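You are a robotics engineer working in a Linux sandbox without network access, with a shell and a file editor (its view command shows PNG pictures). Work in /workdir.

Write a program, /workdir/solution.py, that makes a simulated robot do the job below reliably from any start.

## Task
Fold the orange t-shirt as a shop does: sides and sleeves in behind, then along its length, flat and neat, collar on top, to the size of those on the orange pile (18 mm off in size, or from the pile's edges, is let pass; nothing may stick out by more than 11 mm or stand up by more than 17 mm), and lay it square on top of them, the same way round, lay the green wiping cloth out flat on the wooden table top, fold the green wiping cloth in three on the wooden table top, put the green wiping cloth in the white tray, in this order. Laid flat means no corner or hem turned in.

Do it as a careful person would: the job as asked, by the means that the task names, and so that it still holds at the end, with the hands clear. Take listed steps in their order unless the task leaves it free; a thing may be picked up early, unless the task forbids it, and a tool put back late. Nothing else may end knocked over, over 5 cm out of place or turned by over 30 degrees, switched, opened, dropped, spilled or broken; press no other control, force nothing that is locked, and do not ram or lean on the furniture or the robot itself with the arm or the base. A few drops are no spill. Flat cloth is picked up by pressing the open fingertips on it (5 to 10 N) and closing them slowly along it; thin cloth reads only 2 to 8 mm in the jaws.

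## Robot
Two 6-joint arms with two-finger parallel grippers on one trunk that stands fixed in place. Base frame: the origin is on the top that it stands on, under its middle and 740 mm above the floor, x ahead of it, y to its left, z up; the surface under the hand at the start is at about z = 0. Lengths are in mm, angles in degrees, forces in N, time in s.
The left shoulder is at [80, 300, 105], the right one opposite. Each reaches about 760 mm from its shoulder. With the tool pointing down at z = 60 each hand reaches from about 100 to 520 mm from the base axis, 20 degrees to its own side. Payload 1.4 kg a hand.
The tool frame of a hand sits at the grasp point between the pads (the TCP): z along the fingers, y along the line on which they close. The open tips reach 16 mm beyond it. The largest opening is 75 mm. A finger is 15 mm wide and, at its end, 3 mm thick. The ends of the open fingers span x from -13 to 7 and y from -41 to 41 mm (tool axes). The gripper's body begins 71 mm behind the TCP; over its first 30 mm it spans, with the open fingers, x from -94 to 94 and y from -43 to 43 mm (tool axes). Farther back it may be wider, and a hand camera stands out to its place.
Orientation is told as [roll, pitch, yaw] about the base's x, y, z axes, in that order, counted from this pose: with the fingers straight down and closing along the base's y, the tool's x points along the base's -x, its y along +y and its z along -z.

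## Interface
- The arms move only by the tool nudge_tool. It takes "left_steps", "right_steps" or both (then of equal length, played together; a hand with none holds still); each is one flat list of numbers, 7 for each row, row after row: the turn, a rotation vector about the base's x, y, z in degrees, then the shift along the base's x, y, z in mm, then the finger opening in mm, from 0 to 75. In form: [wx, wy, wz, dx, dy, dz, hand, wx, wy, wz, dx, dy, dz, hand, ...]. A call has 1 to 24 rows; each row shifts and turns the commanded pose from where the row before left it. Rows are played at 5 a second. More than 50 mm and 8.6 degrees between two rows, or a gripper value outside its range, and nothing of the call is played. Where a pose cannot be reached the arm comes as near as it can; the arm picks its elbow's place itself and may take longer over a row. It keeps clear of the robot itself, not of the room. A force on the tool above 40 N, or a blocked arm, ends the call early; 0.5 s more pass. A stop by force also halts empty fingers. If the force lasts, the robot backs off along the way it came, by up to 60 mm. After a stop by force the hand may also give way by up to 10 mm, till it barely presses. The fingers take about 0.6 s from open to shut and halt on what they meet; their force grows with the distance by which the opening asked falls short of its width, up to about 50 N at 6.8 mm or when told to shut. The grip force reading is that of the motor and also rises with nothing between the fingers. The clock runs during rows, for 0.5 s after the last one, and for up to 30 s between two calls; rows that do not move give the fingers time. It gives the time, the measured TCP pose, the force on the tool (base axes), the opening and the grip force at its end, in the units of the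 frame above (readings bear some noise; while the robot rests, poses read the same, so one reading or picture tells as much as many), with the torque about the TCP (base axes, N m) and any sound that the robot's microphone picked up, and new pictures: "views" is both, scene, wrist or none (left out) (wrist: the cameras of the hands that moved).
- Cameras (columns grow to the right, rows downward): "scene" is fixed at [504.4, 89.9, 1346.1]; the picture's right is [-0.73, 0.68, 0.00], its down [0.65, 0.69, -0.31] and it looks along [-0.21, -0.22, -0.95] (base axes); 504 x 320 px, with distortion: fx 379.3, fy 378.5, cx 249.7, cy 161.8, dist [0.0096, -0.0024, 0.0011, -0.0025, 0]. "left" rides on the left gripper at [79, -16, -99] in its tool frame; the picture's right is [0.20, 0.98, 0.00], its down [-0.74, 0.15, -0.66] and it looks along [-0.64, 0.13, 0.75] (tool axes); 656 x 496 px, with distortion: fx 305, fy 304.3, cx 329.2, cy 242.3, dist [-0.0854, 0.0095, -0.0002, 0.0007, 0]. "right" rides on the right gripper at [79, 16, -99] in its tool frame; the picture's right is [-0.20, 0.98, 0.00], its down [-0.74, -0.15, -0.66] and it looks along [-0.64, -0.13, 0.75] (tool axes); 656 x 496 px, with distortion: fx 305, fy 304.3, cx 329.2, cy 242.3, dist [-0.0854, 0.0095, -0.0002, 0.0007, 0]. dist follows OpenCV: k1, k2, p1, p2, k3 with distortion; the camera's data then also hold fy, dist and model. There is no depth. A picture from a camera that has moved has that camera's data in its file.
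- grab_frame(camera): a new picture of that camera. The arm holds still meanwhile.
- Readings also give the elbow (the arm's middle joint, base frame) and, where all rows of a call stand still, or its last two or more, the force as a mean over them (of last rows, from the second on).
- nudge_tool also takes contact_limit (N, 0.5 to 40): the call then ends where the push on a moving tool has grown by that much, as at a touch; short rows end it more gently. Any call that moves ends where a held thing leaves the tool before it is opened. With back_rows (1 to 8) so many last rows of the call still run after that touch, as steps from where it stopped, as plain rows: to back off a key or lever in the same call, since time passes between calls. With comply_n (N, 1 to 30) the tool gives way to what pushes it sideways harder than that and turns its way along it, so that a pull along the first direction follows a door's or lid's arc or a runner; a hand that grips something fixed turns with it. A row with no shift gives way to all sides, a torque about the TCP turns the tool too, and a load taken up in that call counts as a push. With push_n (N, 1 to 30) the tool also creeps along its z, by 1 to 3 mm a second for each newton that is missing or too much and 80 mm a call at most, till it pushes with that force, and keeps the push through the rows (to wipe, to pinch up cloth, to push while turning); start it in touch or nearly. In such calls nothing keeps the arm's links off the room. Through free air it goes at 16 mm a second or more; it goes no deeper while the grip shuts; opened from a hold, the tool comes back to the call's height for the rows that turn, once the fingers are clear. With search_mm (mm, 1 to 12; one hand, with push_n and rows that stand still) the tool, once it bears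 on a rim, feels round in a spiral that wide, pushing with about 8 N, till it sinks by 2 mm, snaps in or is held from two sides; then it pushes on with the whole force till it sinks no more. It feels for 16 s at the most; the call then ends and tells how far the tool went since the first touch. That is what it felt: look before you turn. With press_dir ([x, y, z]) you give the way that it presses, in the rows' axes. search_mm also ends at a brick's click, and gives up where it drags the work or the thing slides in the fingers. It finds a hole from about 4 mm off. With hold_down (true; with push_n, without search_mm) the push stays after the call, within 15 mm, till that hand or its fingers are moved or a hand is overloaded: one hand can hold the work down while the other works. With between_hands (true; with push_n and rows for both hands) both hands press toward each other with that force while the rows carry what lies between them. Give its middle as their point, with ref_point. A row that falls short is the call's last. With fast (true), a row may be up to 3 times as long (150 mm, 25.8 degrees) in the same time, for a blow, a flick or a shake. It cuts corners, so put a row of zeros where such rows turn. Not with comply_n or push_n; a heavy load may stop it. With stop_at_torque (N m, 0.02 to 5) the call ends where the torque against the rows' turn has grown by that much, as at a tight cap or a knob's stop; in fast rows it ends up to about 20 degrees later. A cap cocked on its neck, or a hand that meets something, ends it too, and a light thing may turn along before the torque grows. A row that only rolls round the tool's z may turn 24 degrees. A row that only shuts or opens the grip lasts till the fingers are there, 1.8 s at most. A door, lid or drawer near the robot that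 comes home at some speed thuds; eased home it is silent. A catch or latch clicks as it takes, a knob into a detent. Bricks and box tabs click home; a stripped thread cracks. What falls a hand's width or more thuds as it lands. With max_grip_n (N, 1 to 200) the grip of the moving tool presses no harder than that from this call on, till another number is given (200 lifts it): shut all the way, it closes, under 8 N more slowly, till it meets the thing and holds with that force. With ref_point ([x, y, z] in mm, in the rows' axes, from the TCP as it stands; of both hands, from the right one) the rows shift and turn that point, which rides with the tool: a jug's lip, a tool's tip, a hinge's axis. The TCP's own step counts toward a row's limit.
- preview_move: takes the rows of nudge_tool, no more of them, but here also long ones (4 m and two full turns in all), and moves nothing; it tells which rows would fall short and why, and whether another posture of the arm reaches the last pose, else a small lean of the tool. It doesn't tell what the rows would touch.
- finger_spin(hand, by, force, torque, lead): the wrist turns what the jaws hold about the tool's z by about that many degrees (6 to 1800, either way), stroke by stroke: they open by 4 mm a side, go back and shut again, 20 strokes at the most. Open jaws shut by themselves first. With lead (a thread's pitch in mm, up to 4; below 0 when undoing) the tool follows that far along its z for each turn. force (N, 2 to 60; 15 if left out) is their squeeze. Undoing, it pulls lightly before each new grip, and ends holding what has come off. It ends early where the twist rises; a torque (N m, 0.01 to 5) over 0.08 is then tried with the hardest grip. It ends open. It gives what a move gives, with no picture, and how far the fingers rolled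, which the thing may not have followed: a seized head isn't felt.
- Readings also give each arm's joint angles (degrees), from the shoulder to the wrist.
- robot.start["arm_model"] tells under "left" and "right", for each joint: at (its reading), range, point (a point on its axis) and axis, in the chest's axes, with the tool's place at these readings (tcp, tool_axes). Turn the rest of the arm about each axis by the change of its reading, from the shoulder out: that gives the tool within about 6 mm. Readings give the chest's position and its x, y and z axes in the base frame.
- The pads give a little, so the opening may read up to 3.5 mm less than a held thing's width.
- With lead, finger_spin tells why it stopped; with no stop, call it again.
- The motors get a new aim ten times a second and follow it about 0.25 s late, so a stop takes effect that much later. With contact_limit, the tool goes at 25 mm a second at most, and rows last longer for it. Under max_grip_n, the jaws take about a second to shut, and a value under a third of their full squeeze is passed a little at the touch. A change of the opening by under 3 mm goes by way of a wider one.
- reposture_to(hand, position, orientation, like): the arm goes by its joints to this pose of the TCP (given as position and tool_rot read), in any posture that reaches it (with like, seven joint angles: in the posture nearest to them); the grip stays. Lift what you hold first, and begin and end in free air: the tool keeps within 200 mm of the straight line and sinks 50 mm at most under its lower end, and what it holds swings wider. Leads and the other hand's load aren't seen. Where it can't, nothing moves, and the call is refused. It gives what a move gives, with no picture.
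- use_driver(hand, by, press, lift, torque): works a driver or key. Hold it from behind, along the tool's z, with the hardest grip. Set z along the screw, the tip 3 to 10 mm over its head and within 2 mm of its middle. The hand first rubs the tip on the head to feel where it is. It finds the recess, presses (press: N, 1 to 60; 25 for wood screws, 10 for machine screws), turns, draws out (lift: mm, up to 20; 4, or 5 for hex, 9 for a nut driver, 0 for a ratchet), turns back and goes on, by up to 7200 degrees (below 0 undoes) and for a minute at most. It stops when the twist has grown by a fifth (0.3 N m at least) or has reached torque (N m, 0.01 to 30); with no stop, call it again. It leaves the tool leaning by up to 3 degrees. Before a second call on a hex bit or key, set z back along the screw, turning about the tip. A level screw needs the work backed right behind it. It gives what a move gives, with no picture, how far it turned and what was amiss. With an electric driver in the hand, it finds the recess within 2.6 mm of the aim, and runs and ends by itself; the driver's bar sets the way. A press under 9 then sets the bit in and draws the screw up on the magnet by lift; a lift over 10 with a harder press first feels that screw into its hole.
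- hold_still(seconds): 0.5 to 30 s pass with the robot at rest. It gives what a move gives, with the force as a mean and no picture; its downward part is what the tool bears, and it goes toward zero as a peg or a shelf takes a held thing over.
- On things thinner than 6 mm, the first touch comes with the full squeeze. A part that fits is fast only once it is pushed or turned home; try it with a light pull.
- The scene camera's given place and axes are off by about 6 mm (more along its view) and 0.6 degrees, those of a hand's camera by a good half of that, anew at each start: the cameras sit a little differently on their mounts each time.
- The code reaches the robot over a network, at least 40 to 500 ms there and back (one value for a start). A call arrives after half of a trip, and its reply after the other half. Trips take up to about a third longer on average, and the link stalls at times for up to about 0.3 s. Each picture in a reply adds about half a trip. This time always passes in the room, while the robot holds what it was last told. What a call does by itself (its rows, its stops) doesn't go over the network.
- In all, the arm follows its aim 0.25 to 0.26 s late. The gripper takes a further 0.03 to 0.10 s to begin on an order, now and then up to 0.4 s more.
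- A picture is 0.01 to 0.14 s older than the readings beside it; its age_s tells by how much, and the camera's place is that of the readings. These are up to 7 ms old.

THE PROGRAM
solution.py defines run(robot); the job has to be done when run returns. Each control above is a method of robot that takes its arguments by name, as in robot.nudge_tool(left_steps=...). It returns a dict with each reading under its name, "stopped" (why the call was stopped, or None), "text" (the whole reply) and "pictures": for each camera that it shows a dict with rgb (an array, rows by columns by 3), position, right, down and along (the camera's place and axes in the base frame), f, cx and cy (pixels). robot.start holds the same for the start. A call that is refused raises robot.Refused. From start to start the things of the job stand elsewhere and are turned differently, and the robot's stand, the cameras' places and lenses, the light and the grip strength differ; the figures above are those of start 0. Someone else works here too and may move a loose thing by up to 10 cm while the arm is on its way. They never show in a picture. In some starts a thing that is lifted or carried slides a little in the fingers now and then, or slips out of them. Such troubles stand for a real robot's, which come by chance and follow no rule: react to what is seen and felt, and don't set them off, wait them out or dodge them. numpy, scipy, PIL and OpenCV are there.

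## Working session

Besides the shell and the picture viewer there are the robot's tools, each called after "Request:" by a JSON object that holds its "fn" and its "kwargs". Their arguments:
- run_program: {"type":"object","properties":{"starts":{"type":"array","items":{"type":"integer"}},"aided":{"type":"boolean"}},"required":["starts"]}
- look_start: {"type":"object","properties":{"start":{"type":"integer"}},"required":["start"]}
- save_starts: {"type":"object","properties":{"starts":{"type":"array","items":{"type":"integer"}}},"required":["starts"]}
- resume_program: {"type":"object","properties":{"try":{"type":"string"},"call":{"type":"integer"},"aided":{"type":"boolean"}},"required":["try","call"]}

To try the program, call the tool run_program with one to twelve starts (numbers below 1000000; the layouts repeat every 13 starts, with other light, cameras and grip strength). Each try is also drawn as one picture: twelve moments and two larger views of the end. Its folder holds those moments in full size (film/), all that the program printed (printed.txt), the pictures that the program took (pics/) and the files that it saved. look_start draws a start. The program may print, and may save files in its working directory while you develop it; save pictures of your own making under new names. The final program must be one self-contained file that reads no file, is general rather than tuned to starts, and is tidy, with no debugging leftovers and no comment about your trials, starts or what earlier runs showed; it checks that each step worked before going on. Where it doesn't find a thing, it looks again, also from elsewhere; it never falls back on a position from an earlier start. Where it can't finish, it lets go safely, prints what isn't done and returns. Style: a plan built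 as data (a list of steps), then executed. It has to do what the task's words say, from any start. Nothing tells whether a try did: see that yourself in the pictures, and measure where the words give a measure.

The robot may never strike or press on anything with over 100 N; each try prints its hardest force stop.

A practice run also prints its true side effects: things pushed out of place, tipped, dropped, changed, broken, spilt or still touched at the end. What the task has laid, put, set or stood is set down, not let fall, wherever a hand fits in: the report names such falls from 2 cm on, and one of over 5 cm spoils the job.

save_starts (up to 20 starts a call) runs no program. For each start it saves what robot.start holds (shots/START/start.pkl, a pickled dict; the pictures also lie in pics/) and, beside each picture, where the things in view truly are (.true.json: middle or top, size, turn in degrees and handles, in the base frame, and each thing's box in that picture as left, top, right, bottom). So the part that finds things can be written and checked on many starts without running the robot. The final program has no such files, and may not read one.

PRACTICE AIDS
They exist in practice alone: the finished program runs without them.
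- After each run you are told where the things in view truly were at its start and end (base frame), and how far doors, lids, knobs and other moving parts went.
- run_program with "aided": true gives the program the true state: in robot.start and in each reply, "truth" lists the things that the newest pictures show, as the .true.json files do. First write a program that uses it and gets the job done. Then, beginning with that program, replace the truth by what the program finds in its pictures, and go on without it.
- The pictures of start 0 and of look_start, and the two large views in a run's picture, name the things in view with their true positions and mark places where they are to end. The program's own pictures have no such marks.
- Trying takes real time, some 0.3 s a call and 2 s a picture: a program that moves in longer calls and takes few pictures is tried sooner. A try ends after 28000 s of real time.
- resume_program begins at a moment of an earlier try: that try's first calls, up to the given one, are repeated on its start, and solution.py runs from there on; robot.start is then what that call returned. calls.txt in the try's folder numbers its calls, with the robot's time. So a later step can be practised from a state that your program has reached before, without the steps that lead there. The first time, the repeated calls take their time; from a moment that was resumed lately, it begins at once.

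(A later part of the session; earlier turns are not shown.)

```bash
cd /workdir && for s in 0 2 4 5 10; do echo "== $s"; awk '/STEP fold the shirt along/,/STEP turn the shirt/' runs/021_start$s/log.txt | grep -E "^edge|^jaws|^hem|settled|^packet|TRUTH|held|free" | cut -c1-330; done
```

```text
== 0
edge left CornerGrip [ 201.2 -132.9] [ 207.5 -131.6] bite 20 head 13 tilt (0, 5) normal 103 fit 1.0 [-13.   21.5  -6.1  -6.9   2.1   1.5] 
edge right CornerGrip [ 245.1 -320.6] [ 254.2 -316.2] bite 20 head 13 tilt (0, 0) normal -77 fit 1.0 [-18.5   4.2  -0.7   2.   -2.4   0.7] 
 43 held     t=59.8 |l [ 225.9 -172.8   17.4] err[ 0.9 -0.3  3.2] rot[-0.9 -0.3 -0. ] F[-0.7  1.9 -0.2] w4.5 |r [ 266.4 -302.7    8.5] err[-1.8 -1.8 -2.2] rot[-0.2  0.4  0.2] F[-1.1 -0.4 -0.9] w3.5 
jaws {'left': array([36.4, 75.9]), 'right': array([ 39.9, -74.5])} -3.750303044099809
hem {'left': None, 'right': -19.182520885130884}
 48 settled  t=67.2 |l [611.7 -70.2  36. ] err[-2.1 -2.4  7.2] rot[-1.  -0.4 -0.3] F[-2.9  1.7  0.1] w4.3 |r [ 649.9 -216.9   37.1] err[-0.4 -0.7  8.4] rot[ 0.3 -0.4  0.3] F[-1.  -0.5  0.3] w3.7 
 49 free     t=69.2 |l [644.1 -60.2  69.4] err[ -4.8  -0.6 -14.4] rot[ 0.8  1.  -0.3] F[ 5.7 -1.5 -0.5] w30.1 |r [ 679.1 -232.4   63.2] err[ -1.8   2.7 -20.5] rot[0.1 1.7 0.7] F[ 0.3  0.2 -1.3] w30.2 
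TRUTH 53 72.2 {'centre': [567.0, -150.0, 13.0], 'top_z': 45.0, 'own_corners': [[673.0, -43.0, 7.0], [700.0, -218.0, 9.0], [580.0, -116.0, 5.0], [605.0, -193.0, 22.0]], 'lies_open': 0.28, 'neck': [673.0, -128.0, 6.0]}
packet [ 554.9 -149.5] 8.7 242 212 0.98
packet [ 554.9 -149.5] 8.7 242 212 0.98
== 2
edge left CornerGrip [ 199.5 -176.7] None bite 20 head 18 tilt (0, 10) normal 108 fit 0.93 [ 3.3 30.9 -6.6 -5.4 -0.8 -0.3] 
edge right CornerGrip [ 258.2 -356.6] [ 266.1 -350.8] bite 20 head 18 tilt (0, 0) normal -72 fit 0.97 [-3.7  1.2 -0.8  2.1 -2.7  1.5] 
 43 held     t=61.5 |l [ 203.1 -226.1   22.8] err[0.7 0.5 7.9] rot[-0.9 -0.3  0.1] F[-1.3  3.6 -1. ] w2.8 |r [ 262.  -333.2    7.5] err[-1.6 -0.2 -3.2] rot[-0.2  0.3 -0.1] F[ 0.1 -0.3 -0.7] w3.0 
jaws {'left': array([30. , 78.5]), 'right': array([ 39.3, -67.7])} 0.4057288377580548
hem {'left': -1.0106044606245064, 'right': -29.307340014801724}
 48 settled  t=69.2 |l [613.1 -80.8  43. ] err[ -7.8 -13.9  14.9] rot[-1.8 -0.4 -1.5] F[-3.9  1.3 -0.2] w2.6 |r [ 633.4 -220.4   34.3] err[-2.9  5.5  5.6] rot[0.5 0.  0.8] F[0.1 1.5 0.6] w2.5 
 49 free     t=71.3 |l [647.8 -57.4  50.2] err[ -7.3  -1.7 -32.9] rot[ 1.8  3.3 -0.8] F[ 1.3 -0.6 -0.4] w30.0 |r [ 664.8 -238.3   71.9] err[ -3.6   3.8 -11.8] rot[0.2 1.6 0.7] F[ 0.4  0.9 -0.5] w30.3 
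TRUTH 55 76.5 {'centre': [563.0, -155.0, 13.0], 'top_z': 49.0, 'own_corners': [[667.0, -52.0, 6.0], [695.0, -227.0, 13.0], [555.0, -144.0, 5.0], [600.0, -196.0, 22.0]], 'lies_open': 0.28, 'neck': [665.0, -126.0, 6.0]}
packet [ 558.9 -151.4] 11.9 246 212 0.96
packet [ 558.9 -151.4] 11.9 246 212 0.96
== 4
edge left CornerGrip [ 215.1 -147.5] None bite 20 head 16 tilt (0, 10) normal 106 fit 0.99 [12.  32.2 -4.5 -5.3  1.   0.9] 
edge right CornerGrip [ 272.4 -344.3] [ 283.6 -340.2] bite 20 head 16 tilt (0, 0) normal -74 fit 0.97 [ 6.5 24.9  2.   0.3  0.6 -0.2] 
 40 held     t=65.0 |l [ 210.3 -195.2   16.5] err[1.6 3.8 2. ] rot[ 0.1 -0.5  0.2] F[-0.6  0.7  0.1] w2.8 |r [ 268.1 -347.6    7.9] err[-3.4 -1.7 -2.9] rot[-0.2  0.8  0. ] F[ 0.3 -0.1 -0.8] w3.6 
jaws {'left': array([30. , 83.4]), 'right': array([ 41.9, -80.8])} -1.790378077112301
hem {'left': 18.546736288126795, 'right': -11.290333696143705}
 45 settled  t=73.3 |l [638.8 -63.1  34.5] err[-6.5 -6.1  4.2] rot[-0.8  0.  -1. ] F[-5.2  1.6  0.3] w2.5 |r [ 653.4 -231.7   36.1] err[-1.9  1.   7.3] rot[ 0.6 -0.5  0.4] F[-4.1  0.8  0. ] w3.5 
 46 free     t=75.5 |l [676.4 -49.8  68.6] err[ -3.3  -2.9 -16.6] rot[ 0.8  1.5 -0.5] F[ 3.6 -1.8  0.6] w30.1 |r [ 684.9 -246.1   72.5] err[ -2.    3.8 -11.3] rot[0.  1.5 0.9] F[ 1.4 -0.5  0.1] w29.7 
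TRUTH 50 79.0 {'centre': [573.0, -162.0, 13.0], 'top_z': 43.0, 'own_corners': [[663.0, -67.0, 6.0], [696.0, -231.0, 8.0], [597.0, -130.0, 5.0], [623.0, -182.0, 10.0]], 'lies_open': 0.28, 'neck': [687.0, -137.0, 8.0]}
packet [ 581.9 -143.2] 12.5 243 226 0.95
packet [ 581.9 -143.2] 12.5 243 226 0.95
== 5
edge left CornerGrip [ 225.3 -167.2] None bite 20 head 20 tilt (0, 10) normal 110 fit 0.95 [19.4  9.7 -5.5 -4.  -2.3  3. ] 
edge right CornerGrip [ 292.6 -356.2] [ 298.5 -352.1] bite 20 head 20 tilt (0, 0) normal -70 fit 0.93 [14.3 10.4  1.1  1.1  1.9  1.9] 
 40 held     t=64.6 |l [ 213.1 -192.3   19.4] err[0.4 3.4 4.9] rot[-0.3 -0.5  0.2] F[-1.3  3.1 -0.3] w3.7 |r [ 274.2 -345.8    6.5] err[-3.3 -2.1 -4.3] rot[-0.6  0.7  0. ] F[-0.2  0.6 -0.7] w4.2 
jaws {'left': array([30. , 81.4]), 'right': array([ 36.9, -77.3])} -2.148560795608695
hem {'left': -4.367653011361256, 'right': -6.870077750557357}
 45 settled  t=73.0 |l [610.7 -47.5  39.4] err[-5.  -6.4 10.8] rot[-0.7 -0.2 -0.8] F[-1.5  0.3 -0.8] w2.2 |r [ 665.1 -202.6   36.5] err[-0.3 -0.4  7.7] rot[ 0.6 -0.5  0.3] F[-4.5  1.1 -0.1] w3.9 
 46 free     t=75.1 |l [644.1 -29.7  61.9] err[ -5.5  -0.6 -21.7] rot[ 0.9  2.1 -0.3] F[-1.5  0.2 -1.3] w29.7 |r [ 696.  -213.4   71.8] err[ -1.9   4.3 -12. ] rot[0.3 1.3 0.6] F[5.1 0.9 0.3] w29.8 
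TRUTH 50 78.6 {'centre': [570.0, -148.0, 13.0], 'top_z': 39.0, 'own_corners': [[651.0, -48.0, 6.0], [701.0, -208.0, 10.0], [563.0, -132.0, 5.0], [626.0, -160.0, 12.0]], 'lies_open': 0.28, 'neck': [687.0, -118.0, 8.0]}
packet [ 592.5 -143.9] 17.4 248 223 0.96
packet [ 592.5 -143.9] 17.4 248 223 0.96
== 10
edge left CornerGrip [ 231.3 -166.4] None bite 20 head 21 tilt (0, 10) normal 111 fit 0.96 [28.1  7.8 -2.3 -2.4 -1.5 -2.9] 
edge right CornerGrip [ 302.6 -352.7] [ 311.5 -347.5] bite 20 head 21 tilt (0, 0) normal -69 fit 1.0 [26.9 12.7  0.   1.5  0.6  1.2] 
 43 held     t=70.8 |l [ 211.1 -191.6   16. ] err[0.7 1.3 1.5] rot[-0.1 -0.3  0.1] F[-0.4  0.5  0.7] w3.1 |r [ 272.8 -341.5    6.6] err[-4.7 -0.  -4.2] rot[-0.5  0.9  0. ] F[-0.1  0.5 -0.7] w3.0 
jaws {'left': array([30. , 81.4]), 'right': array([ 40.2, -76.4])} -2.314558005956684
hem {'left': -16.329607385791178, 'right': -19.806051829907744}
 48 settled  t=79.4 |l [602.2 -43.1  37.3] err[-3.5 -5.6  8.5] rot[-0.8 -0.2 -0.6] F[-3.4  1.7 -0.6] w3.0 |r [ 650.3 -199.1   36.8] err[-1.7 -0.8  8. ] rot[ 0.5 -0.5  0.5] F[-1.5  0.   0.3] w3.0 
 49 free     t=81.5 |l [635.2 -26.3  66.6] err[ -4.2  -1.6 -17.2] rot[ 0.9  1.5 -0.3] F[-3.   0.8 -1.2] w29.9 |r [ 681.7 -209.4   66.8] err[ -3.1   3.5 -17.1] rot[0.2 1.9 0.8] F[ 0.1  1.5 -0.2] w29.8 
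TRUTH 53 85.2 {'centre': [559.0, -150.0, 13.0], 'top_z': 50.0, 'own_corners': [[641.0, -29.0, 9.0], [695.0, -199.0, 7.0], [543.0, -161.0, 12.0], [600.0, -175.0, 19.0]], 'lies_open': 0.28, 'neck': [667.0, -110.0, 7.0]}
packet [ 588.1 -139.3] 18.8 235 222 0.98
packet [ 588.1 -139.3] 18.8 235 222 0.98
```

```bash
cd /workdir && cat tools/wr.py; ls runs/021_start0 | head -80 | tr '\n' ' '
```

```text
import sys,glob,os
from PIL import Image, ImageDraw
# wr.py RUN W COLS tags(comma) starts... ; wrist pictures turned upright, upper part only
run,w,cols,tags=sys.argv[1],int(sys.argv[2]),int(sys.argv[3]),sys.argv[4].split(','); H=int(os.environ.get('H',330)); h=int(w*H/656); cells=[]
for s in sys.argv[5:]:
    fs=[f for f in sorted(glob.glob(f'/workdir/runs/{run}_start{s}/w_*.png')) if f[:-4].split('_')[-1] in tags][int(os.environ.get('SKIP',0)):][:int(os.environ.get('MAX',cols))]
    cells+=fs+[None]*(-len(fs)%cols)
W=Image.new('RGB',(w*cols,h*(len(cells)//cols)))
for k,f in enumerate(cells):
    if f:
        im=Image.open(f).crop((0,0,656,H)).rotate(180).resize((w,h),Image.LANCZOS).point(lambda v:int(255*(v/255)**0.75))
        ImageDraw.Draw(im).text((3,3),f.split('/')[-2][9:]+' '+f.split('/')[-1][2:-4],fill=(0,0,255)); W.paste(im,(w*(k%cols),h*(k//cols)))
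W.save('/workdir/v/a.png'); print(W.size)
calls.txt film film.png log.pkl log.txt pics printed.txt solution.py top_002_s.png top_010_s.png top_012_s.png top_017_s.png top_025_s.png top_027_s.png top_032_s.png top_036_s.png top_053_s.png top_058_s.png top_076_s.png top_080_s.png top_085_s.png top_104_s.png top_108_s.png top_121_s.png top_123_s.png top_141_s.png top_153_s.png top_169_s.png w_050_landed.png w_051_landed.png w_069_press.png w_070_press.png w_072_shut.png w_073_shut.png w_077_hang.png w_078_hang.png w_081_hang.png w_082_hang.png w_086_laid.png w_087_laid.png w_089_freed.png w_090_freed.png w_093_piletop.png w_096_pilenear.png w_099_pileside.png w_109_freed.png w_110_freed.png w_112_piletop.png w_115_pilenear.png w_118_pileside.png 
```

```bash
cd /workdir && for s in 0 2 4 5; do awk '/STEP fold the shirt along/,/STEP turn the shirt/' runs/021_start$s/log.txt | grep -E "above|reg" | cut -c1-230;  grep -B6 "STEP fold the shirt along" runs/021_start$s/log.txt | grep -E "TRUTH|strip" | tail -2 | cut -c1-250; done; ls runs/021_start2/pics | grep png | sed -n 8,26p | tr '\n' ' '; cat src/d_see.py | sed -n 1,320p | grep -n "^class \|^def \|    def "
```

```text
 37 above    t=54.4 |l [ 217.  -137.9   48.7] err[-3.8  3.9 -1.9] rot[ 0.2 -0.5 -0.3] F[-2.1  3.1 -1.1] w30.4 |r [ 268.9 -317.1   51.7] err[2.5 0.1 4. ] rot[-0.4 -0.5 -0.7] F[-1.3  0.3 -0.3] w29.9 
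reg left [ 217.  -137.9   48.7] pred [-18.3   3.9] 10 [-13.   21.5  -6.1  -6.9   2.1   1.5] 1.0
reg right [ 268.9 -317.1   51.7] pred [-22.1   2.5] 6 [-18.5   4.2  -0.7   2.   -2.4   0.7] 1.0
strip [ 193.9 -233.3] 13.1 491 193 near 194 far 649 [[96, 96, 96, 97, 99, 98, 94], [97, 97, 97, 95, 96, 101, 104]]
strip [ 193.9 -233.3] 13.1 491 193 near 194 far 649 [[96, 96, 96, 97, 99, 98, 94], [97, 97, 97, 95, 96, 101, 104]]
 37 above    t=56.0 |l [ 205.8 -186.3   54.5] err[-4.7  0.3  3.2] rot[-0.3  0.  -0.7] F[-2.7  3.5 -1.4] w30.5 |r [ 268.4 -355.    52. ] err[ 2.5 -1.4  4.3] rot[-0.5 -0.7 -0.6] F[0.3 0.6 0.5] w29.8 
reg left [ 205.8 -186.3   54.5] pred [-9.5  4.9] 10 [ 3.3 30.9 -6.6 -5.4 -0.8 -0.3] 0.93
reg right [ 268.4 -355.    52. ] pred [-8.   3.6] 6 [-3.7  1.2 -0.8  2.1 -2.7  1.5] 0.97
strip [ 201.5 -279.7] 18.1 490 193 near 214 far 647 [[98, 96, 94, 95, 99, 103, 100], [91, 95, 97, 100, 99, 100, 100]]
strip [ 201.5 -279.7] 18.1 490 193 near 214 far 647 [[98, 96, 94, 95, 99, 103, 100], [91, 95, 97, 100, 99, 100, 100]]
 34 above    t=58.9 |l [ 213.4 -165.1   54.4] err[-0.7  2.5  3.4] rot[ 0.1 -0.1 -0.5] F[-2.   4.3 -1.1] w29.8 |r [ 270.9 -363.6   52.9] err[ 2.1 -2.4  5.1] rot[-0.5 -0.8 -0.9] F[0.4 0.1 0.9] w30.1 
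reg left [ 213.4 -165.1   54.4] pred [ 2.5 15. ] 10 [12.  32.2 -4.5 -5.3  1.   0.9] 0.99
reg right [ 270.9 -363.6   52.9] pred [ 2.9 24.6] 6 [ 6.5 24.9  2.   0.3  0.6 -0.2] 0.97
strip [ 215.2 -255.1] 16.3 487 199 near 222 far 653 [[103, 101, 97, 101, 101, 99, 95], [101, 102, 101, 100, 98, 100, 100]]
strip [ 215.2 -255.1] 16.3 487 199 near 222 far 653 [[103, 101, 97, 101, 101, 99, 95], [101, 102, 101, 100, 98, 100, 100]]
 34 above    t=58.6 |l [ 220.6 -175.9   45.1] err[ 4.8 -1.5 -6. ] rot[ 0.1 -0.4 -0.4] F[-1.7  3.2 -1.7] w30.8 |r [ 277.9 -362.1   52.9] err[-0.3 -3.9  5.1] rot[-0.5 -0.7 -0.9] F[ 0.9 -0.2  1.3] w30.1 
reg left [ 220.6 -175.9   45.1] pred [11.3  2.1] 10 [19.4  9.7 -5.5 -4.  -2.3  3. ] 0.95
reg right [ 277.9 -362.1   52.9] pred [13.4  8.5] 6 [14.3 10.4  1.1  1.1  1.9  1.9] 0.93
strip [ 231.1 -272.8] 19.6 488 203 near 245 far 652 [[101, 102, 96, 102, 104, 103, 99], [99, 101, 102, 102, 102, 104, 106]]
strip [ 231.1 -272.8] 19.6 488 203 near 245 far 652 [[101, 102, 96, 102, 104, 103, 99], [99, 101, 102, 102, 102, 104, 106]]
020_scene.png 022_right.png 030_scene.png 032_scene.png 038_scene.png 043_scene.png 045_left.png 046_right.png 054_left.png 055_right.png 060_left.png 061_right.png 066_scene.png 073_scene.png 077_left.png 078_right.png 081_left.png 082_right.png 086_left.png 12:class Picture(Camera):
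15:    def __init__(self, picture):
38:    def hide_gripper(self, pose):
46:    def mount_error(self, hand):
70:    def hide_arm(self, skeleton):
75:    def mapped(self, mask, level):
79:    def patches(self, colour, level, least_area, within=True):
86:    def edge_pixels(self, colour):
96:def disc(radius):
100:class Patch:
105:    def __init__(self, mask, colour, level, grid=TABLE):
117:    def hull(self):
122:    def outermost(self, heading):
126:    def distance(self, xy, eye=None, pose=None):
132:class Frame:
135:    def __init__(self, origin, heading):
139:    def local(self, xy):
142:    def place(self, u, v):
146:def fit_line(points):
156:def box_frame(patch, heading):
172:class Block:
177:    def __init__(self, colour, half_outline, foot, level):
184:    def frame(self):
187:    def distance(self, xy, eye, pose):
195:    def search(self, inside, outside, headings):
211:class Sighting:
217:    def __init__(self, picture, colour, hand=None, shift=(0, 0), spread=0.0, sag=0.0, skew=(0, 0, 0)):
226:    def shift(self):
229:    def corrected(self, error):
234:    def cast(self, level, error=None, chosen=slice(None)):
240:    def close_up(self, patch, xy):
251:def align(thing, sightings, within=260.0, doubt=None):
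270:    def gaps(values, k):
274:    def misfit(values, reach):
288:def shirt_frame(patch):
292:    def misfit(v):
306:def cuff_of(patch, frame, sign):
317:def side_of(patch, frame, u, sign):
```

```bash
cd /workdir && sed -n 205,320p src/d_see.py; python3 -c "
from PIL import Image
fs=['runs/021_start2/pics/045_left.png','runs/021_start2/pics/046_right.png','runs/021_start2/pics/054_left.png','runs/021_start2/pics/055_right.png']
W=Image.new('RGB',(1312,992))
for k,f in enumerate(fs): W.paste(Image.open(f).rotate(180),(656*(k%2),496*(k//2)))
W.resize((1100,832)).save('v/a.png')"
```

```text
            row, col = np.unravel_index(np.argmax(votes), votes.shape)
            if votes[row, col] / body.sum() > best:
                best, self.pose = votes[row, col] / body.sum(), np.array([*TABLE.to_base([2 * col, 2 * row]), heading])
        return best


class Sighting:
    """The edges of one colour in a picture, as rays from a camera whose pose is only roughly known.

    A hand camera's error is a shift, which takes the hand's readings to the map, and a turn in the tool's axes about its tip.
    """

    def __init__(self, picture, colour, hand=None, shift=(0, 0), spread=0.0, sag=0.0, skew=(0, 0, 0)):
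        pixels = picture.edge_pixels(colour)
        self.rays = picture.rays(pixels) if len(pixels) else np.zeros((0, 3))
        self.picture, self.position, self.spread, self.fit = picture, picture.position, spread, 0.0
        self.pivot, self.axes = (picture.position, np.eye(3)) if hand is None else (hand.tip, hand.tool)
        self.error = np.array([*shift, -sag, *skew], float)
        self.doubt = np.full(6, 1e-3) if hand is None else np.array([spread, spread, 3.0, 1.7, 1.7, 3.0])

    @property
    def shift(self):
        return self.error[:2]

    def corrected(self, error):
        """The camera's place with that error, and by how much it is turned."""
        spin = Rotation.from_rotvec(self.axes @ error[3:], degrees=True).as_matrix()
        return self.pivot + error[:3] + spin @ (self.position - self.pivot), spin

    def cast(self, level, error=None, chosen=slice(None)):
        """Where the rays meet a level, and the eye that they come from."""
        eye, spin = self.corrected(self.error if error is None else error)
        rays = self.rays[chosen] @ spin.T
        return (eye + rays * ((level - eye[2]) / np.minimum(rays[:, 2:], -0.05)))[:, :2], eye

    def close_up(self, patch, xy):
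        """A patch as this sighting shows it round a point; what is out of its view stays as it was."""
        grid, camera = Grid(xy[0] + np.array([-100, 100]), xy[1] + np.array([-100, 100]), 1.5), copy.copy(self.picture)
        camera.position, spin = self.corrected(self.error)
        camera.axes = spin @ camera.axes
        seen = grid.draw(camera, 1 - camera.hidden, patch.level, cv2.INTER_NEAREST) > 0
        mask = np.where(seen, grid.draw(camera, camera.score[patch.colour], patch.level) > 0,
                        patch.distance(grid.points()).reshape(grid.shape) < 0)
        return Patch(mask, patch.colour, patch.level, grid) if mask.sum() > 100 else None


def align(thing, sightings, within=260.0, doubt=None):
    """Fits sightings to a patch or a block, as far as they lie `within` reach of their hands. Sets each one's share that fits.

    A block's pose is fitted with them, as far as the doubt about it goes.
    """
    parts = []
    for sighting in sightings:
        points, eye = sighting.cast(thing.level)
        if len(points) >= 30:
            by_hand = sighting.spread > 0
            far = np.linalg.norm(points - sighting.pivot[:2], axis=1) * by_hand
            gate = 25 + 1.5 * sighting.spread + 0.1 * far
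            chosen = np.nonzero((far < within) & (np.abs(thing.distance(points, eye, thing.pose)) < gate))[0]
            if len(chosen) >= 30:
                chosen = chosen[::max(1, len(chosen) // 300)]
                parts.append((sighting, chosen, 1.5 + far[chosen] / 100 + 1.5 * (not by_hand)))
    if not parts:
        return

    def gaps(values, k):
        sighting, chosen, noise = parts[k]
        return thing.distance(*sighting.cast(thing.level, values[6 * k:6 * k + 6], chosen), values[6 * len(parts):]) / noise

    def misfit(values, reach):
        every = [gaps(values, k) for k in range(len(parts))]
        softened = [math.sqrt(40 / len(e)) * np.sign(e) * reach * np.sqrt(np.log1p((e / reach) ** 2)) for e in every]
        return np.concatenate(softened + [(values - prior) / doubt])

    values = prior = np.concatenate([part[0].error for part in parts] + [thing.pose])
    doubt = np.concatenate([part[0].doubt for part in parts] + [thing.doubt if doubt is None else doubt])
    for reach in (8.0, 3.0, 1.5):
        values = optimize.least_squares(misfit, values, x_scale=doubt, max_nfev=20, args=(reach,)).x
    for k, (sighting, _, _) in enumerate(parts):
        sighting.error, sighting.fit = values[6 * k:6 * k + 6], float(np.mean(np.abs(gaps(values, k)) < 2))
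    thing.pose = values[6 * len(parts):]


def shirt_frame(patch):
    """The mirror axis of a spread shirt, from the top of its shoulders toward its hem, and its misfit."""
    outline = patch.outline[::3]

    def misfit(v):
        frame = Frame(patch.centre + v[1] * along(v[0] + 90), v[0])
        return patch.distance(frame.origin + (frame.local(outline) * [1, -1]) @ frame.axes)

    start = min(np.arange(0, 180, 3.0), key=lambda heading: np.abs(misfit([heading, 0])).mean())
    fit = optimize.least_squares(misfit, [start, 0.0], loss="soft_l1", f_scale=3).x
    frame = Frame(patch.centre + fit[1] * along(fit[0] + 90), fit[0])
    local = frame.local(patch.outline)
    if local[np.argmax(np.abs(local[:, 1])), 0] > 0:
        frame = Frame(frame.origin, frame.heading + 180)
    top = frame.local(patch.outline)[:, 0].min()
    return Frame(frame.place(top, 0), frame.heading), float(np.abs(misfit(fit)).mean())


def cuff_of(patch, frame, sign):
    """The outer tip and the lower corner of the sleeve on the side `sign` of the frame; None if it is not spread out."""
    local = frame.local(patch.outline) * [1, sign]
    body = np.median([side_of(patch, frame, u, sign) for u in np.linspace(0.6, 0.9, 7) * local[:, 0].max()])
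    if local[:, 1].max() < max(body + 55, 225):
        return None
    sleeve = local[local[:, 1] > body + 20]
    tip, corner = sleeve[np.argmax(sleeve[:, 1])], sleeve[np.argmax(sleeve @ [1, 0.4])]
    return frame.place(*(tip * [1, sign])), frame.place(*(corner * [1, sign]))


def side_of(patch, frame, u, sign):
    """How far the patch reaches from the frame's axis at u, on the side `sign`."""
    local = frame.local(patch.outline)
    return (local[np.abs(local[:, 0] - u) < 8, 1] * sign).max(initial=-100)
```

View /workdir/v/a.png

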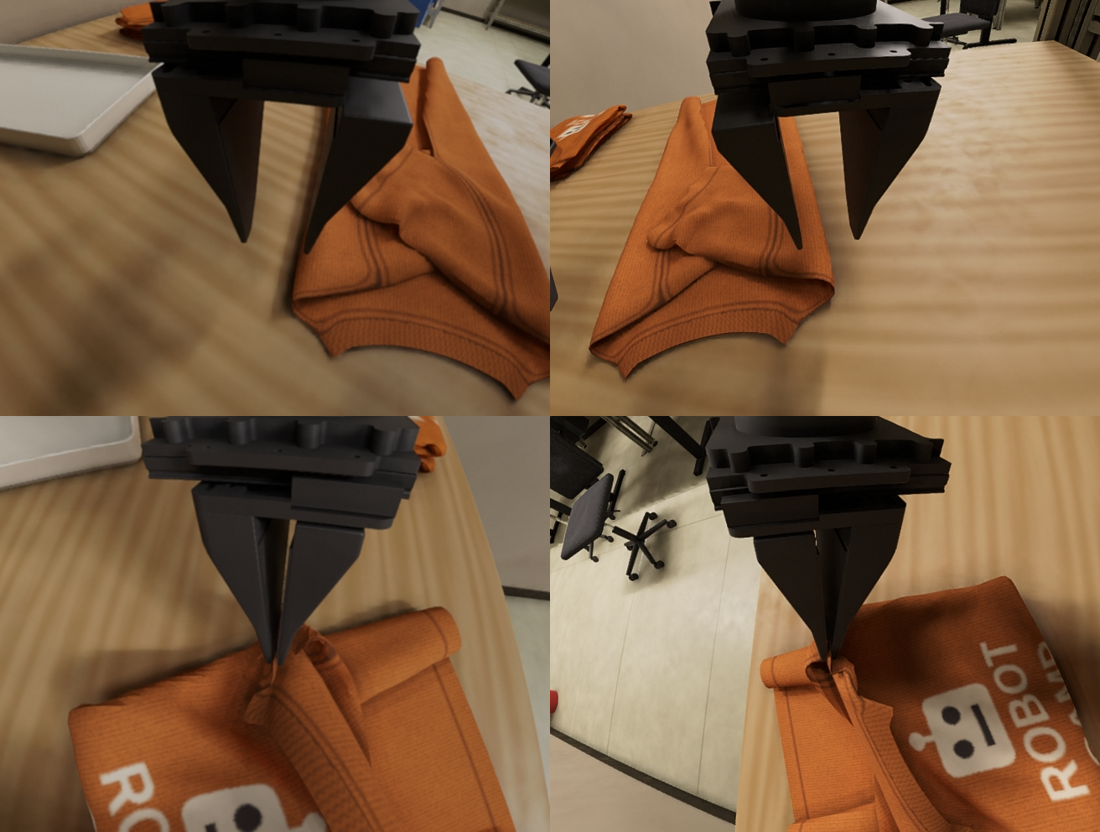

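```bash
cd /workdir && cat /tmp/an/fit2.py; sed -n 1,60p /tmp/an/fitedge.py; cat tools/build.sh; sed -n 1,200p tools/mock.py | head -120
```

```text
exec(open('/workdir/tools/lib.py').read())
for f in 'e_hand f_shirt g_green'.split(): exec(open(f'/workdir/src/{f}.py').read())
S=pickle.load(open('/tmp/an/edges.pkl','rb')); X=[];Y=[];Gp=[];A=[];W0=[]
names='sqsum sqmin short long overhang hollow span along1 dist angle hull diag nb offshort'.split()
for g,(run,s,n,mask,T,lab) in enumerate(S):
    c=Patch(mask,'green',3); a=c.area/CLOTH_AREA
    if a<.3: continue
    tips=tips_of(c); hull=c.hull()
    dm=max([np.linalg.norm(x.xy-y.xy) for x in tips for y in tips]+[1])
    for i,x in enumerate(tips):
        for j,y in enumerate(tips):
            span=np.linalg.norm(x.xy-y.xy)
            if j<=i or not 150<span<410: continue
            line=heading_of(x.xy-y.xy); ahead=Frame(y.xy,line-90).local(c.outline)[:,0]
            over=min(ahead.max(),-ahead.min()); dd=c.distance(np.linspace(x.xy,y.xy,13)[1:-1]); hollow=dd[1:].max()
            short,long=(math.exp(-((span-side)/28)**2) for side in (237,362))
            f=[x.square+y.square,min(x.square,y.square),short,long,over/60,max(hollow,0)/60,span/100,(np.abs(dd)<7).mean(),
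               sum(np.linalg.norm(t.xy-c.centre) for t in (x,y))/100,(max(x.angle,100)+max(y.angle,100))/100,-sum(hull.distance(t.xy)[0] for t in(x,y))/30,
               float(span>dm-1 and a<.75),float(j-i in(1,len(tips)-1)),math.exp(-((span-215)/25)**2)]
            X.append(f); Gp.append(g); A.append(a); Y.append((lab[i][0]-lab[j][0])%2==1 and max(lab[i][1],lab[j][1])<45)
            W0.append(x.square+y.square+max(short,.7*long)-over/60-hollow/60)
X=np.array(X);Y=np.array(Y,float);Gp=np.array(Gp);A=np.array(A);W0=np.array(W0)
def fit(cols,m):
    Z=np.c_[X[:,cols],np.ones(len(X))]
    r=optimize.minimize(lambda w:np.sum(np.logaddexp(0,Z[m]@w)-Y[m]*(Z[m]@w))+.15*w[:-1]@w[:-1],np.zeros(Z.shape[1])); return r.x,Z@r.x,r.fun
def top(sc,lo=.3,hi=.8):
    r=[(Y[Gp==g][sc[Gp==g].argmax()],sc[Gp==g].max()) for g in np.unique(Gp[(A>=lo)&(A<hi)])]; return np.array(r)
m=A<.9; print('old',top(W0)[:,0].mean(),len(top(W0)),m.sum())
cols=[]
for _ in range(8):
    b=min((fit(cols+[k],m)[2],k) for k in range(X.shape[1]) if k not in cols); cols.append(b[1]); w,sc,_=fit(cols,m)
    print([names[k] for k in cols],np.round(w,2).tolist(),round(b[0]),'top1 %.2f'%top(sc)[:,0].mean(),'big %.2f'%top(sc,.8,2)[:,0].mean())
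r=top(sc)
for lo,hi in((-9,-1),(-1,0),(0,1),(1,2),(2,9)): k=(r[:,1]>=lo)&(r[:,1]<hi); print(lo,k.sum(),r[k,0].mean())
exec(open('/workdir/tools/lib.py').read())
for f in 'e_hand f_shirt g_green'.split(): exec(open(f'/workdir/src/{f}.py').read())
def log(*a): pass
D=pickle.load(open('/tmp/pairs_019,020,021.pkl','rb'))+[d for d in pickle.load(open('/tmp/pairs_018,019.pkl','rb')) if d[0]=='018']
S=[];prev=None
for run,s,n,mask,T in D:
    c=Patch(mask,'green',3); C=np.array(T['own_corners'])[:,:2]
    if prev is not None and np.abs(C-prev).max()<4: continue
    prev=C
    shift=np.array(T['centre'][:2])
    lo,hi=c.outline.min(0),c.outline.max(0); off=(lo+hi)/2-shift
    if np.linalg.norm(off)>45: off=0*off
    tips=tips_of(c)
    for t in tips:
        d=np.linalg.norm(C+off-t.xy,axis=1); t.k=int(d.argmin()); t.d=d.min()
    S.append((run,s,n,c,T,tips))
pickle.dump([(r,s,n,c.mask,T,[(t.k,t.d) for t in tips]) for r,s,n,c,T,tips in S],open('/tmp/an/edges.pkl','wb'))
print(len(S)); import collections
res=collections.defaultdict(list)
for run,s,n,c,T,tips in S:
    a=c.area/CLOTH_AREA; E=sorted((Edge(c,x,y) for x in tips for y in tips if x is not y),key=lambda e:-e.worth)
    good=lambda e:(e.tips['left'].k-e.tips['right'].k)%2==1 and max(t.d for t in e.tips.values())<45
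    anyg=any(good(e) and e.worth>-9 for e in E)
    res[min(int(a*10),9)].append((anyg,bool(E) and E[0].worth>.7,bool(E) and E[0].worth>.7 and good(E[0])))
for k in sorted(res): print(k,len(res[k]),np.sum(res[k],0))
tt=[(t.square,t.angle,t.d,c.area/CLOTH_AREA) for *_,c,T,tips in S for t in tips]; tt=np.array(tt)
for lo,hi in((0,.05),(.05,.3),(.3,.6),(.6,.85),(.85,1.1)):
  for nm,m0 in (('small',tt[:,3]<.7),('big',tt[:,3]>=.7)):
    m=(tt[:,0]>=lo)&(tt[:,0]<hi)&m0; print(lo,nm,m.sum(),'d<22 %.2f d<45 %.2f'%((tt[m,2]<22).mean(),(tt[m,2]<45).mean()))
#!/bin/bash
# usage: build.sh files...  (concatenates src parts into solution.py)
cd /workdir/src; cat "$@" > ../solution.py; python3 -m py_compile ../solution.py && echo built; rm -rf ../__pycache__; date
"""kinematic mock: python3 tools/mock.py START ; cloth states are scripted by step name"""
import sys,os,pickle,json,numpy as np,cv2,time
os.makedirs('/tmp/mock',exist_ok=True); os.chdir('/tmp/mock'); os.system('rm -f /tmp/mock/*')
S={}; exec(open('/workdir/solution.py').read(),S); globals().update({k:v for k,v in S.items() if not k.startswith('__')})
n=int(sys.argv[1]); start=pickle.load(open(f'/workdir/shots/{n}/start.pkl','rb')); TT=json.load(open(f'/workdir/shots/{n}/pics/000_scene.true.json'))['things']
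T={t['name']:t for t in sorted(TT,key=lambda t:t.get('centre',[0,0,0])[2])}
HALF=np.array([(3,0),(0,30),(-11,60),(1,82),(11,113),(37,170),(88,257),(106,278),(203,222),(197,184),(484,182)],float)
mir=lambda h:np.vstack([h,h[::-1]*[1,-1]]); put=lambda F,p:F.origin+np.array(p,float)@F.axes
neck=np.array(T['orange t-shirt']['neck'][:2]); F0=Frame(neck,0)
STRIP=np.array([(3,0),(-11,60),(8,100),(484,102)],float); box=lambda a,b:[(-a/2,-b/2),(-a/2,b/2),(a/2,b/2),(a/2,-b/2)]
P=T['folded orange t-shirt']; PF=Frame(P['centre'][:2],P['yaw']-90); W=T['white tray']; WF=Frame(W['centre'][:2],W['yaw'])
gc=np.array(T['green wiping cloth']['centre'][:2])
class World:
    shirt=put(F0,mir(HALF)); green=gc+np.array([(-125,10),(-40,70),(50,60),(85,-35),(20,-105),(-35,-65)]); F=F0; gz=3; sz=3; k=0
w=World()
def render(cam):
    c=Camera(cam); im=np.zeros(c.rgb.shape,np.uint8); im[:]=(170,140,100)
    def poly(p,z,col,z0=None):
        p=np.vstack([np.linspace(a,b,12) for a,b in zip(p,np.roll(p,-1,0))])
        q=c.project(np.column_stack([p,np.full(len(p),z)]))
        if z0 is not None: q=np.vstack([q,c.project(np.column_stack([p,np.full(len(p),z0)]))])
        q=q[q[:,0]>-5000]
        if len(q)>2:
            q=(q*16).astype(np.int32); cv2.fillPoly(im,[cv2.convexHull(q) if z0 is not None else q],col,shift=4)
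    poly(put(WF,box(310,180)),25,(190,188,182),0); poly(put(PF,mir(np.array(PILE_OUTLINE,float))),33,(180,90,35),6)
    if w.shirt is not None: poly(w.shirt,w.sz,(200,112,58))
    poly(w.green,w.gz,(50,110,75)); return dict(cam,rgb=cv2.GaussianBlur(im,(0,0),.7))
class Robot:
    class Refused(Exception): pass
    def __init__(s):
        s.start=start; s.r={k:v for k,v in start.items() if k!='pictures'}; s.r['stopped']=None; s.r['text']=''
        s.arm={d:Arm(d,start) for d in SIDES}; s.tcp={d:np.array(start[d+'_position']) for d in SIDES}; s.w={d:75 for d in SIDES}
        s.R={d:Rotation.from_euler('xyz',start[d+'_tool_rot'],degrees=True).as_matrix()@FINGERS_DOWN for d in SIDES}; s.worst={}
    def slack(s):
        v=s.tcp['left']+s.R['left']@TIP-s.tcp['right']-s.R['right']@TIP; lim=400 if where('open_up') else 205
        return unit(v)*max(np.linalg.norm(v)-lim,0) if where('lay_by_two') and max(s.w.values())<1 and s.tcp['right'][2]>150 else 0
    def out(s):
        for d in SIDES:
            tcp=s.tcp[d].copy(); tcp[2]+=max(0,2-(tcp+s.R[d]@TIP)[2])
            s.r[d+'_position']=tcp+(s.slack() if d=='right' else 0); s.r[d+'_tool_rot']=Rotation.from_matrix(s.R[d]@FINGERS_DOWN).as_euler('xyz',degrees=True); s.r[d+'_grip_width']=max(s.w[d],3.5)
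        return dict(s.r)
    def nudge_tool(s,left_steps=None,right_steps=None,fast=False,**kw):
        st={d:np.reshape(v,(-1,7)) for d,v in (('left',left_steps),('right',right_steps)) if v}; N=len(next(iter(st.values()))); assert N<=24; msg={}
        was=getattr(s,'pin',False)
        for k in range(N):
            for d,t in st.items():
                r=t[k]; f=3 if fast else 1; assert np.linalg.norm(r[:3])<=8.6*f and np.linalg.norm(r[3:6])<=50*f,(d,k,r)
                s.tcp[d]=s.tcp[d]+r[3:6]; s.R[d]=Rotation.from_rotvec(r[:3],degrees=True).as_matrix()@s.R[d]; s.w[d]=r[6]
                p=Pose(s.tcp[d]+s.R[d]@TIP,s.R[d]); q,m=s.arm[d].solve(p.tip,p.tool)
                if m<.5 or abs(q[5])>118: msg['limit'+d]=(q.round(),round(m))
                if clearance(p)<12: msg['low'+d]=round(clearance(p))
                pts=p.tcp+HULL@p.tool.T; ins=(np.abs(PF.local(pts[:,:2]))<[125,110]).all(1)
                if ins.any() and pts[ins,2].min()<(72 if w.shirt is None else 45): msg['pile'+d]=(round(pts[ins,2].min()),p.tip.round().tolist(),PF.local(pts[ins,:2])[np.argmin(pts[ins,2])].round().tolist())
            if pts[:,1].max()>440: msg['wall']=round(pts[:,1].max())
            class G: arms=s.arm
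            g=spatial.distance.cdist(*[Rig.skeleton(G,d,Pose(s.tcp[d]+s.R[d]@TIP,s.R[d])) for d in SIDES]).min()
            if g<118 and g<msg.get('gap',999): msg['gap']=round(g); msg['at']=[(s.tcp[d]+s.R[d]@TIP).round().tolist() for d in SIDES]+[s.R['left'][:,2].round(2).tolist()]
        if msg: S['log']('   !!',msg)
        s.r['clock']+=N*.2+.7
        script(s)
        return s.out()
    def reposture_to(s,**kw): return s.out()
    def grab_frame(s,camera):
        cam=dict(start['pictures'][camera]); r=s.out()
        if camera in SIDES:
            g=1 if camera=='right' else -1; R=s.R[camera]
            cam['position']=r[camera+'_position']+R@[79,16*g,-99]; cam['right']=R@[-0.2028*g,0.9792,0]; cam['down']=R@[-0.7390,-0.1531*g,-0.6561]; cam['along']=R@[-0.6425,-0.1331*g,0.7547]
        r['pictures']={camera:render(cam)}; return r
def where(name):
    f=sys._getframe()
    while f:
        if f.f_code.co_name==name: return f.f_locals
        f=f.f_back
def script(r):
    L=where('fold_side')
    if L and where('carry'): w.shirt=put(F0,np.vstack([STRIP,(HALF if L['sign']>0 else STRIP)[::-1]*[1,-1]]))
    L=where('swing_strip')
    if L: G=L['goal']; w.F=Frame(G.place(11,0),G.heading); w.shirt=put(w.F,mir(STRIP)); w.sz=9
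    if where('fold_length') and where('let_go'): w.shirt=put(Frame(w.F.place(365,0),w.F.heading),box(244,212)); w.sz=13
    if where('turn_round') and where('slide'): w.shirt=put(Frame((452,min(-180,P['centre'][1]-315)),11),box(244,212))
    if where('stack') and where('let_go'): w.shirt=put(PF,box(244,212)); w.sz=54
    if where('dump'): w.shirt=None
    if where('trail') and where('carry') and r.tcp['right'][2]<50:
        w.green=np.array([(275,-595),(230,-380),(310,-250 if w.k==0 else -175),(350,-370)]); w.k+=1
    L=where('lay_by_two')
    if L and r.tcp['right'][2]<60 and where('follow') and 'heights' in L:
        w.green=put(MAT,[(-93,-20),(114,130),(130,-90),(114,-300),(-93,-150),(-50,-85)]) if where('open_up') else put(Frame(MAT.place(40,0),MAT.heading),box(340,245)) if L['way']>0 else put(MAT,box(376,246))
        if L['way']>0 and not where('open_up'):
            w.b=getattr(w,'b',0)+1
            if w.b==1: w.green=put(Frame(MAT.place(40,0),MAT.heading),[(-170,-60),(-170,122),(185,122),(185,-122),(-100,-122)])
    if where('fold_in_three') and where('let_go'): w.green=put(Frame(MAT.place(-123,0),MAT.heading),box(128,245))
    if where('into_tray') and where('let_go'): w.green=put(WF,box(245,128))
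r=Robot(); t=time.process_time(); S['run'](r); print('clock',r.r['clock'],'cpu',time.process_time()-t)
```

```bash
cd /workdir && timeout 300 python3 /tmp/an/fit2.py 2>&1 | tail -16
```

```text
old 0.6690140845070423 142 909
['overhang'] [-0.88, 0.39] 577 top1 0.42 big 0.94
['overhang', 'diag'] [-0.8, -2.59, 0.49] 547 top1 0.43 big 0.94
['overhang', 'diag', 'angle'] [-0.73, -3.1, -3.55, 8.67] 511 top1 0.72 big 0.94
['overhang', 'diag', 'angle', 'hollow'] [-0.95, -3.2, -3.86, -3.0, 9.77] 492 top1 0.65 big 0.94
['overhang', 'diag', 'angle', 'hollow', 'span'] [-0.8, -2.93, -4.03, -3.34, -0.37, 11.13] 487 top1 0.73 big 0.94
['overhang', 'diag', 'angle', 'hollow', 'span', 'dist'] [-0.53, -2.87, -3.3, -2.6, -0.88, 1.26, 6.31] 474 top1 0.73 big 0.94
['overhang', 'diag', 'angle', 'hollow', 'span', 'dist', 'along1'] [-0.74, -3.0, -3.59, -2.92, -0.97, 1.41, -0.91, 7.24] 469 top1 0.74 big 0.94
['overhang', 'diag', 'angle', 'hollow', 'span', 'dist', 'along1', 'nb'] [-0.94, -3.08, -3.69, -2.74, -1.01, 1.52, -0.82, -0.54, 7.59] 467 top1 0.72 big 0.94
-9 2 0.0
-1 11 0.18181818181818182
0 43 0.6976744186046512
1 61 0.8032786885245902
2 25 0.84
```

```bash
cd /workdir && for s in 0 2 4 5 10; do echo == $s; awk '/STEP lay the shirt/,/STEP lay the green/' runs/021_start$s/log.txt | grep -E "TRUTH|patted" | cut -c1-130; done; H=400 python3 tools/wr.py 021 420 3 piletop,pilenear,pileside 10 2
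```

```text
== 0
TRUTH 76 106.8 {'centre': [531.0, -164.0, 179.0], 'top_z': 277.0, 'own_corners': [[485.0, -246.0, 248.0], [456.0, -111.0, 238.0], 
TRUTH 80 111.0 {'centre': [735.0, 119.0, 177.0], 'top_z': 284.0, 'own_corners': [[666.0, 63.0, 220.0], [703.0, 174.0, 207.0], [732
TRUTH 85 116.9 {'centre': [612.0, 150.0, 49.0], 'top_z': 85.0, 'own_corners': [[661.0, 248.0, 2.0], [479.0, 220.0, 50.0], [614.0, 
103 patted   t=140.1 |l [514.2  41.4 103.5] err[ 20.6 -11.5   6.8] rot[-2.7 -5.3  0.1] F[-2.1  1.2 -2.3] w24.4 
TRUTH 104 140.1 {'centre': [611.0, 150.0, 48.0], 'top_z': 86.0, 'own_corners': [[661.0, 248.0, 2.0], [486.0, 221.0, 43.0], [615.0,
107 patted   t=148.8 |l [680.7 188.3 100.6] err[-0.5  0.  -4. ] rot[0.3 0.1 0.1] F[-5.5  0.7 -2. ] w24.1 
TRUTH 108 148.8 {'centre': [615.0, 150.0, 46.0], 'top_z': 85.0, 'own_corners': [[661.0, 248.0, 2.0], [489.0, 220.0, 43.0], [616.0,
TRUTH 121 160.9 {'centre': [615.0, 150.0, 46.0], 'top_z': 85.0, 'own_corners': [[661.0, 248.0, 2.0], [489.0, 220.0, 43.0], [616.0,
TRUTH 123 163.6 {'centre': [230.0, -614.0, 20.0], 'top_z': 58.0, 'own_corners': [[243.0, -724.0, 3.0], [199.0, -675.0, 1.0], [108.
== 2
TRUTH 87 121.5 {'centre': [518.0, -167.0, 185.0], 'top_z': 290.0, 'own_corners': [[466.0, -240.0, 248.0], [462.0, -83.0, 246.0], [
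TRUTH 91 126.5 {'centre': [712.0, 217.0, 147.0], 'top_z': 258.0, 'own_corners': [[673.0, 158.0, 208.0], [671.0, 295.0, 191.0], [69
TRUTH 96 132.6 {'centre': [605.0, 210.0, 59.0], 'top_z': 86.0, 'own_corners': [[517.0, 141.0, 43.0], [486.0, 290.0, 70.0], [635.0,
TRUTH 116 154.3 {'centre': [605.0, 210.0, 58.0], 'top_z': 85.0, 'own_corners': [[517.0, 141.0, 43.0], [481.0, 292.0, 54.0], [632.0
TRUTH 118 156.9 {'centre': [171.0, -631.0, 16.0], 'top_z': 52.0, 'own_corners': [[224.0, -726.0, 1.0], [159.0, -712.0, 1.0], [66.0
== 4
TRUTH 73 116.9 {'centre': [479.0, -186.0, 103.0], 'top_z': 248.0, 'own_corners': [[347.0, -275.0, 6.0], [333.0, -115.0, 6.0], [453
TRUTH 77 121.9 {'centre': [705.0, 98.0, 99.0], 'top_z': 221.0, 'own_corners': [[645.0, -75.0, 6.0], [557.0, 16.0, 24.0], [673.0, 1
TRUTH 82 128.8 {'centre': [614.0, 99.0, 42.0], 'top_z': 81.0, 'own_corners': [[648.0, -74.0, 6.0], [546.0, 15.0, 25.0], [609.0, 21
100 patted   t=155.2 |l [513.2  43.3  86.6] err[ -0.3  -0.  -10.6] rot[ 0.3  0.8 -0.3] F[-3.5  1.  -1. ] w24.3 
TRUTH 101 155.2 {'centre': [615.0, 98.0, 41.0], 'top_z': 81.0, 'own_corners': [[647.0, -74.0, 6.0], [548.0, 13.0, 24.0], [609.0, 2
104 patted   t=164.3 |l [677.5 207.5  87.9] err[ -2.8  -0.8 -20. ] rot[ 0.2  2.1 -0.2] F[ 0.3 -0.6  0.2] w24.3 
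TRUTH 105 164.3 {'centre': [615.0, 98.0, 40.0], 'top_z': 75.0, 'own_corners': [[647.0, -74.0, 6.0], [550.0, 13.0, 24.0], [610.0, 2
TRUTH 118 178.8 {'centre': [615.0, 98.0, 40.0], 'top_z': 75.0, 'own_corners': [[647.0, -74.0, 6.0], [550.0, 13.0, 24.0], [610.0, 2
TRUTH 120 181.7 {'centre': [200.0, -637.0, 19.0], 'top_z': 60.0, 'own_corners': [[201.0, -751.0, 8.0], [160.0, -697.0, 1.0], [101.
== 5
TRUTH 73 116.7 {'centre': [499.0, -157.0, 172.0], 'top_z': 278.0, 'own_corners': [[391.0, -109.0, 2.0], [436.0, -93.0, 251.0], [47
TRUTH 77 121.8 {'centre': [722.0, 204.0, 161.0], 'top_z': 273.0, 'own_corners': [[585.0, 207.0, 48.0], [662.0, 247.0, 234.0], [698
TRUTH 82 128.8 {'centre': [581.0, 173.0, 51.0], 'top_z': 86.0, 'own_corners': [[572.0, 200.0, 43.0], [445.0, 228.0, 59.0], [591.0,
TRUTH 99 147.9 {'centre': [581.0, 173.0, 51.0], 'top_z': 85.0, 'own_corners': [[572.0, 200.0, 43.0], [441.0, 233.0, 49.0], [591.0,
TRUTH 101 150.7 {'centre': [137.0, -631.0, 19.0], 'top_z': 58.0, 'own_corners': [[176.0, -738.0, 6.0], [123.0, -707.0, 1.0], [35.0
== 10
TRUTH 76 125.3 {'centre': [492.0, -172.0, 177.0], 'top_z': 269.0, 'own_corners': [[453.0, -265.0, 241.0], [429.0, -106.0, 240.0], 
TRUTH 80 131.5 {'centre': [706.0, 250.0, 174.0], 'top_z': 259.0, 'own_corners': [[665.0, 170.0, 202.0], [653.0, 299.0, 228.0], [70
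TRUTH 85 138.5 {'centre': [573.0, 230.0, 56.0], 'top_z': 84.0, 'own_corners': [[471.0, 143.0, 48.0], [458.0, 290.0, 57.0], [605.0,
TRUTH 105 163.9 {'centre': [574.0, 230.0, 56.0], 'top_z': 78.0, 'own_corners': [[470.0, 143.0, 48.0], [456.0, 291.0, 48.0], [606.0
TRUTH 107 166.9 {'centre': [175.0, -628.0, 16.0], 'top_z': 46.0, 'own_corners': [[197.0, -733.0, 1.0], [140.0, -693.0, 1.0], [45.0
(1260, 512)
```

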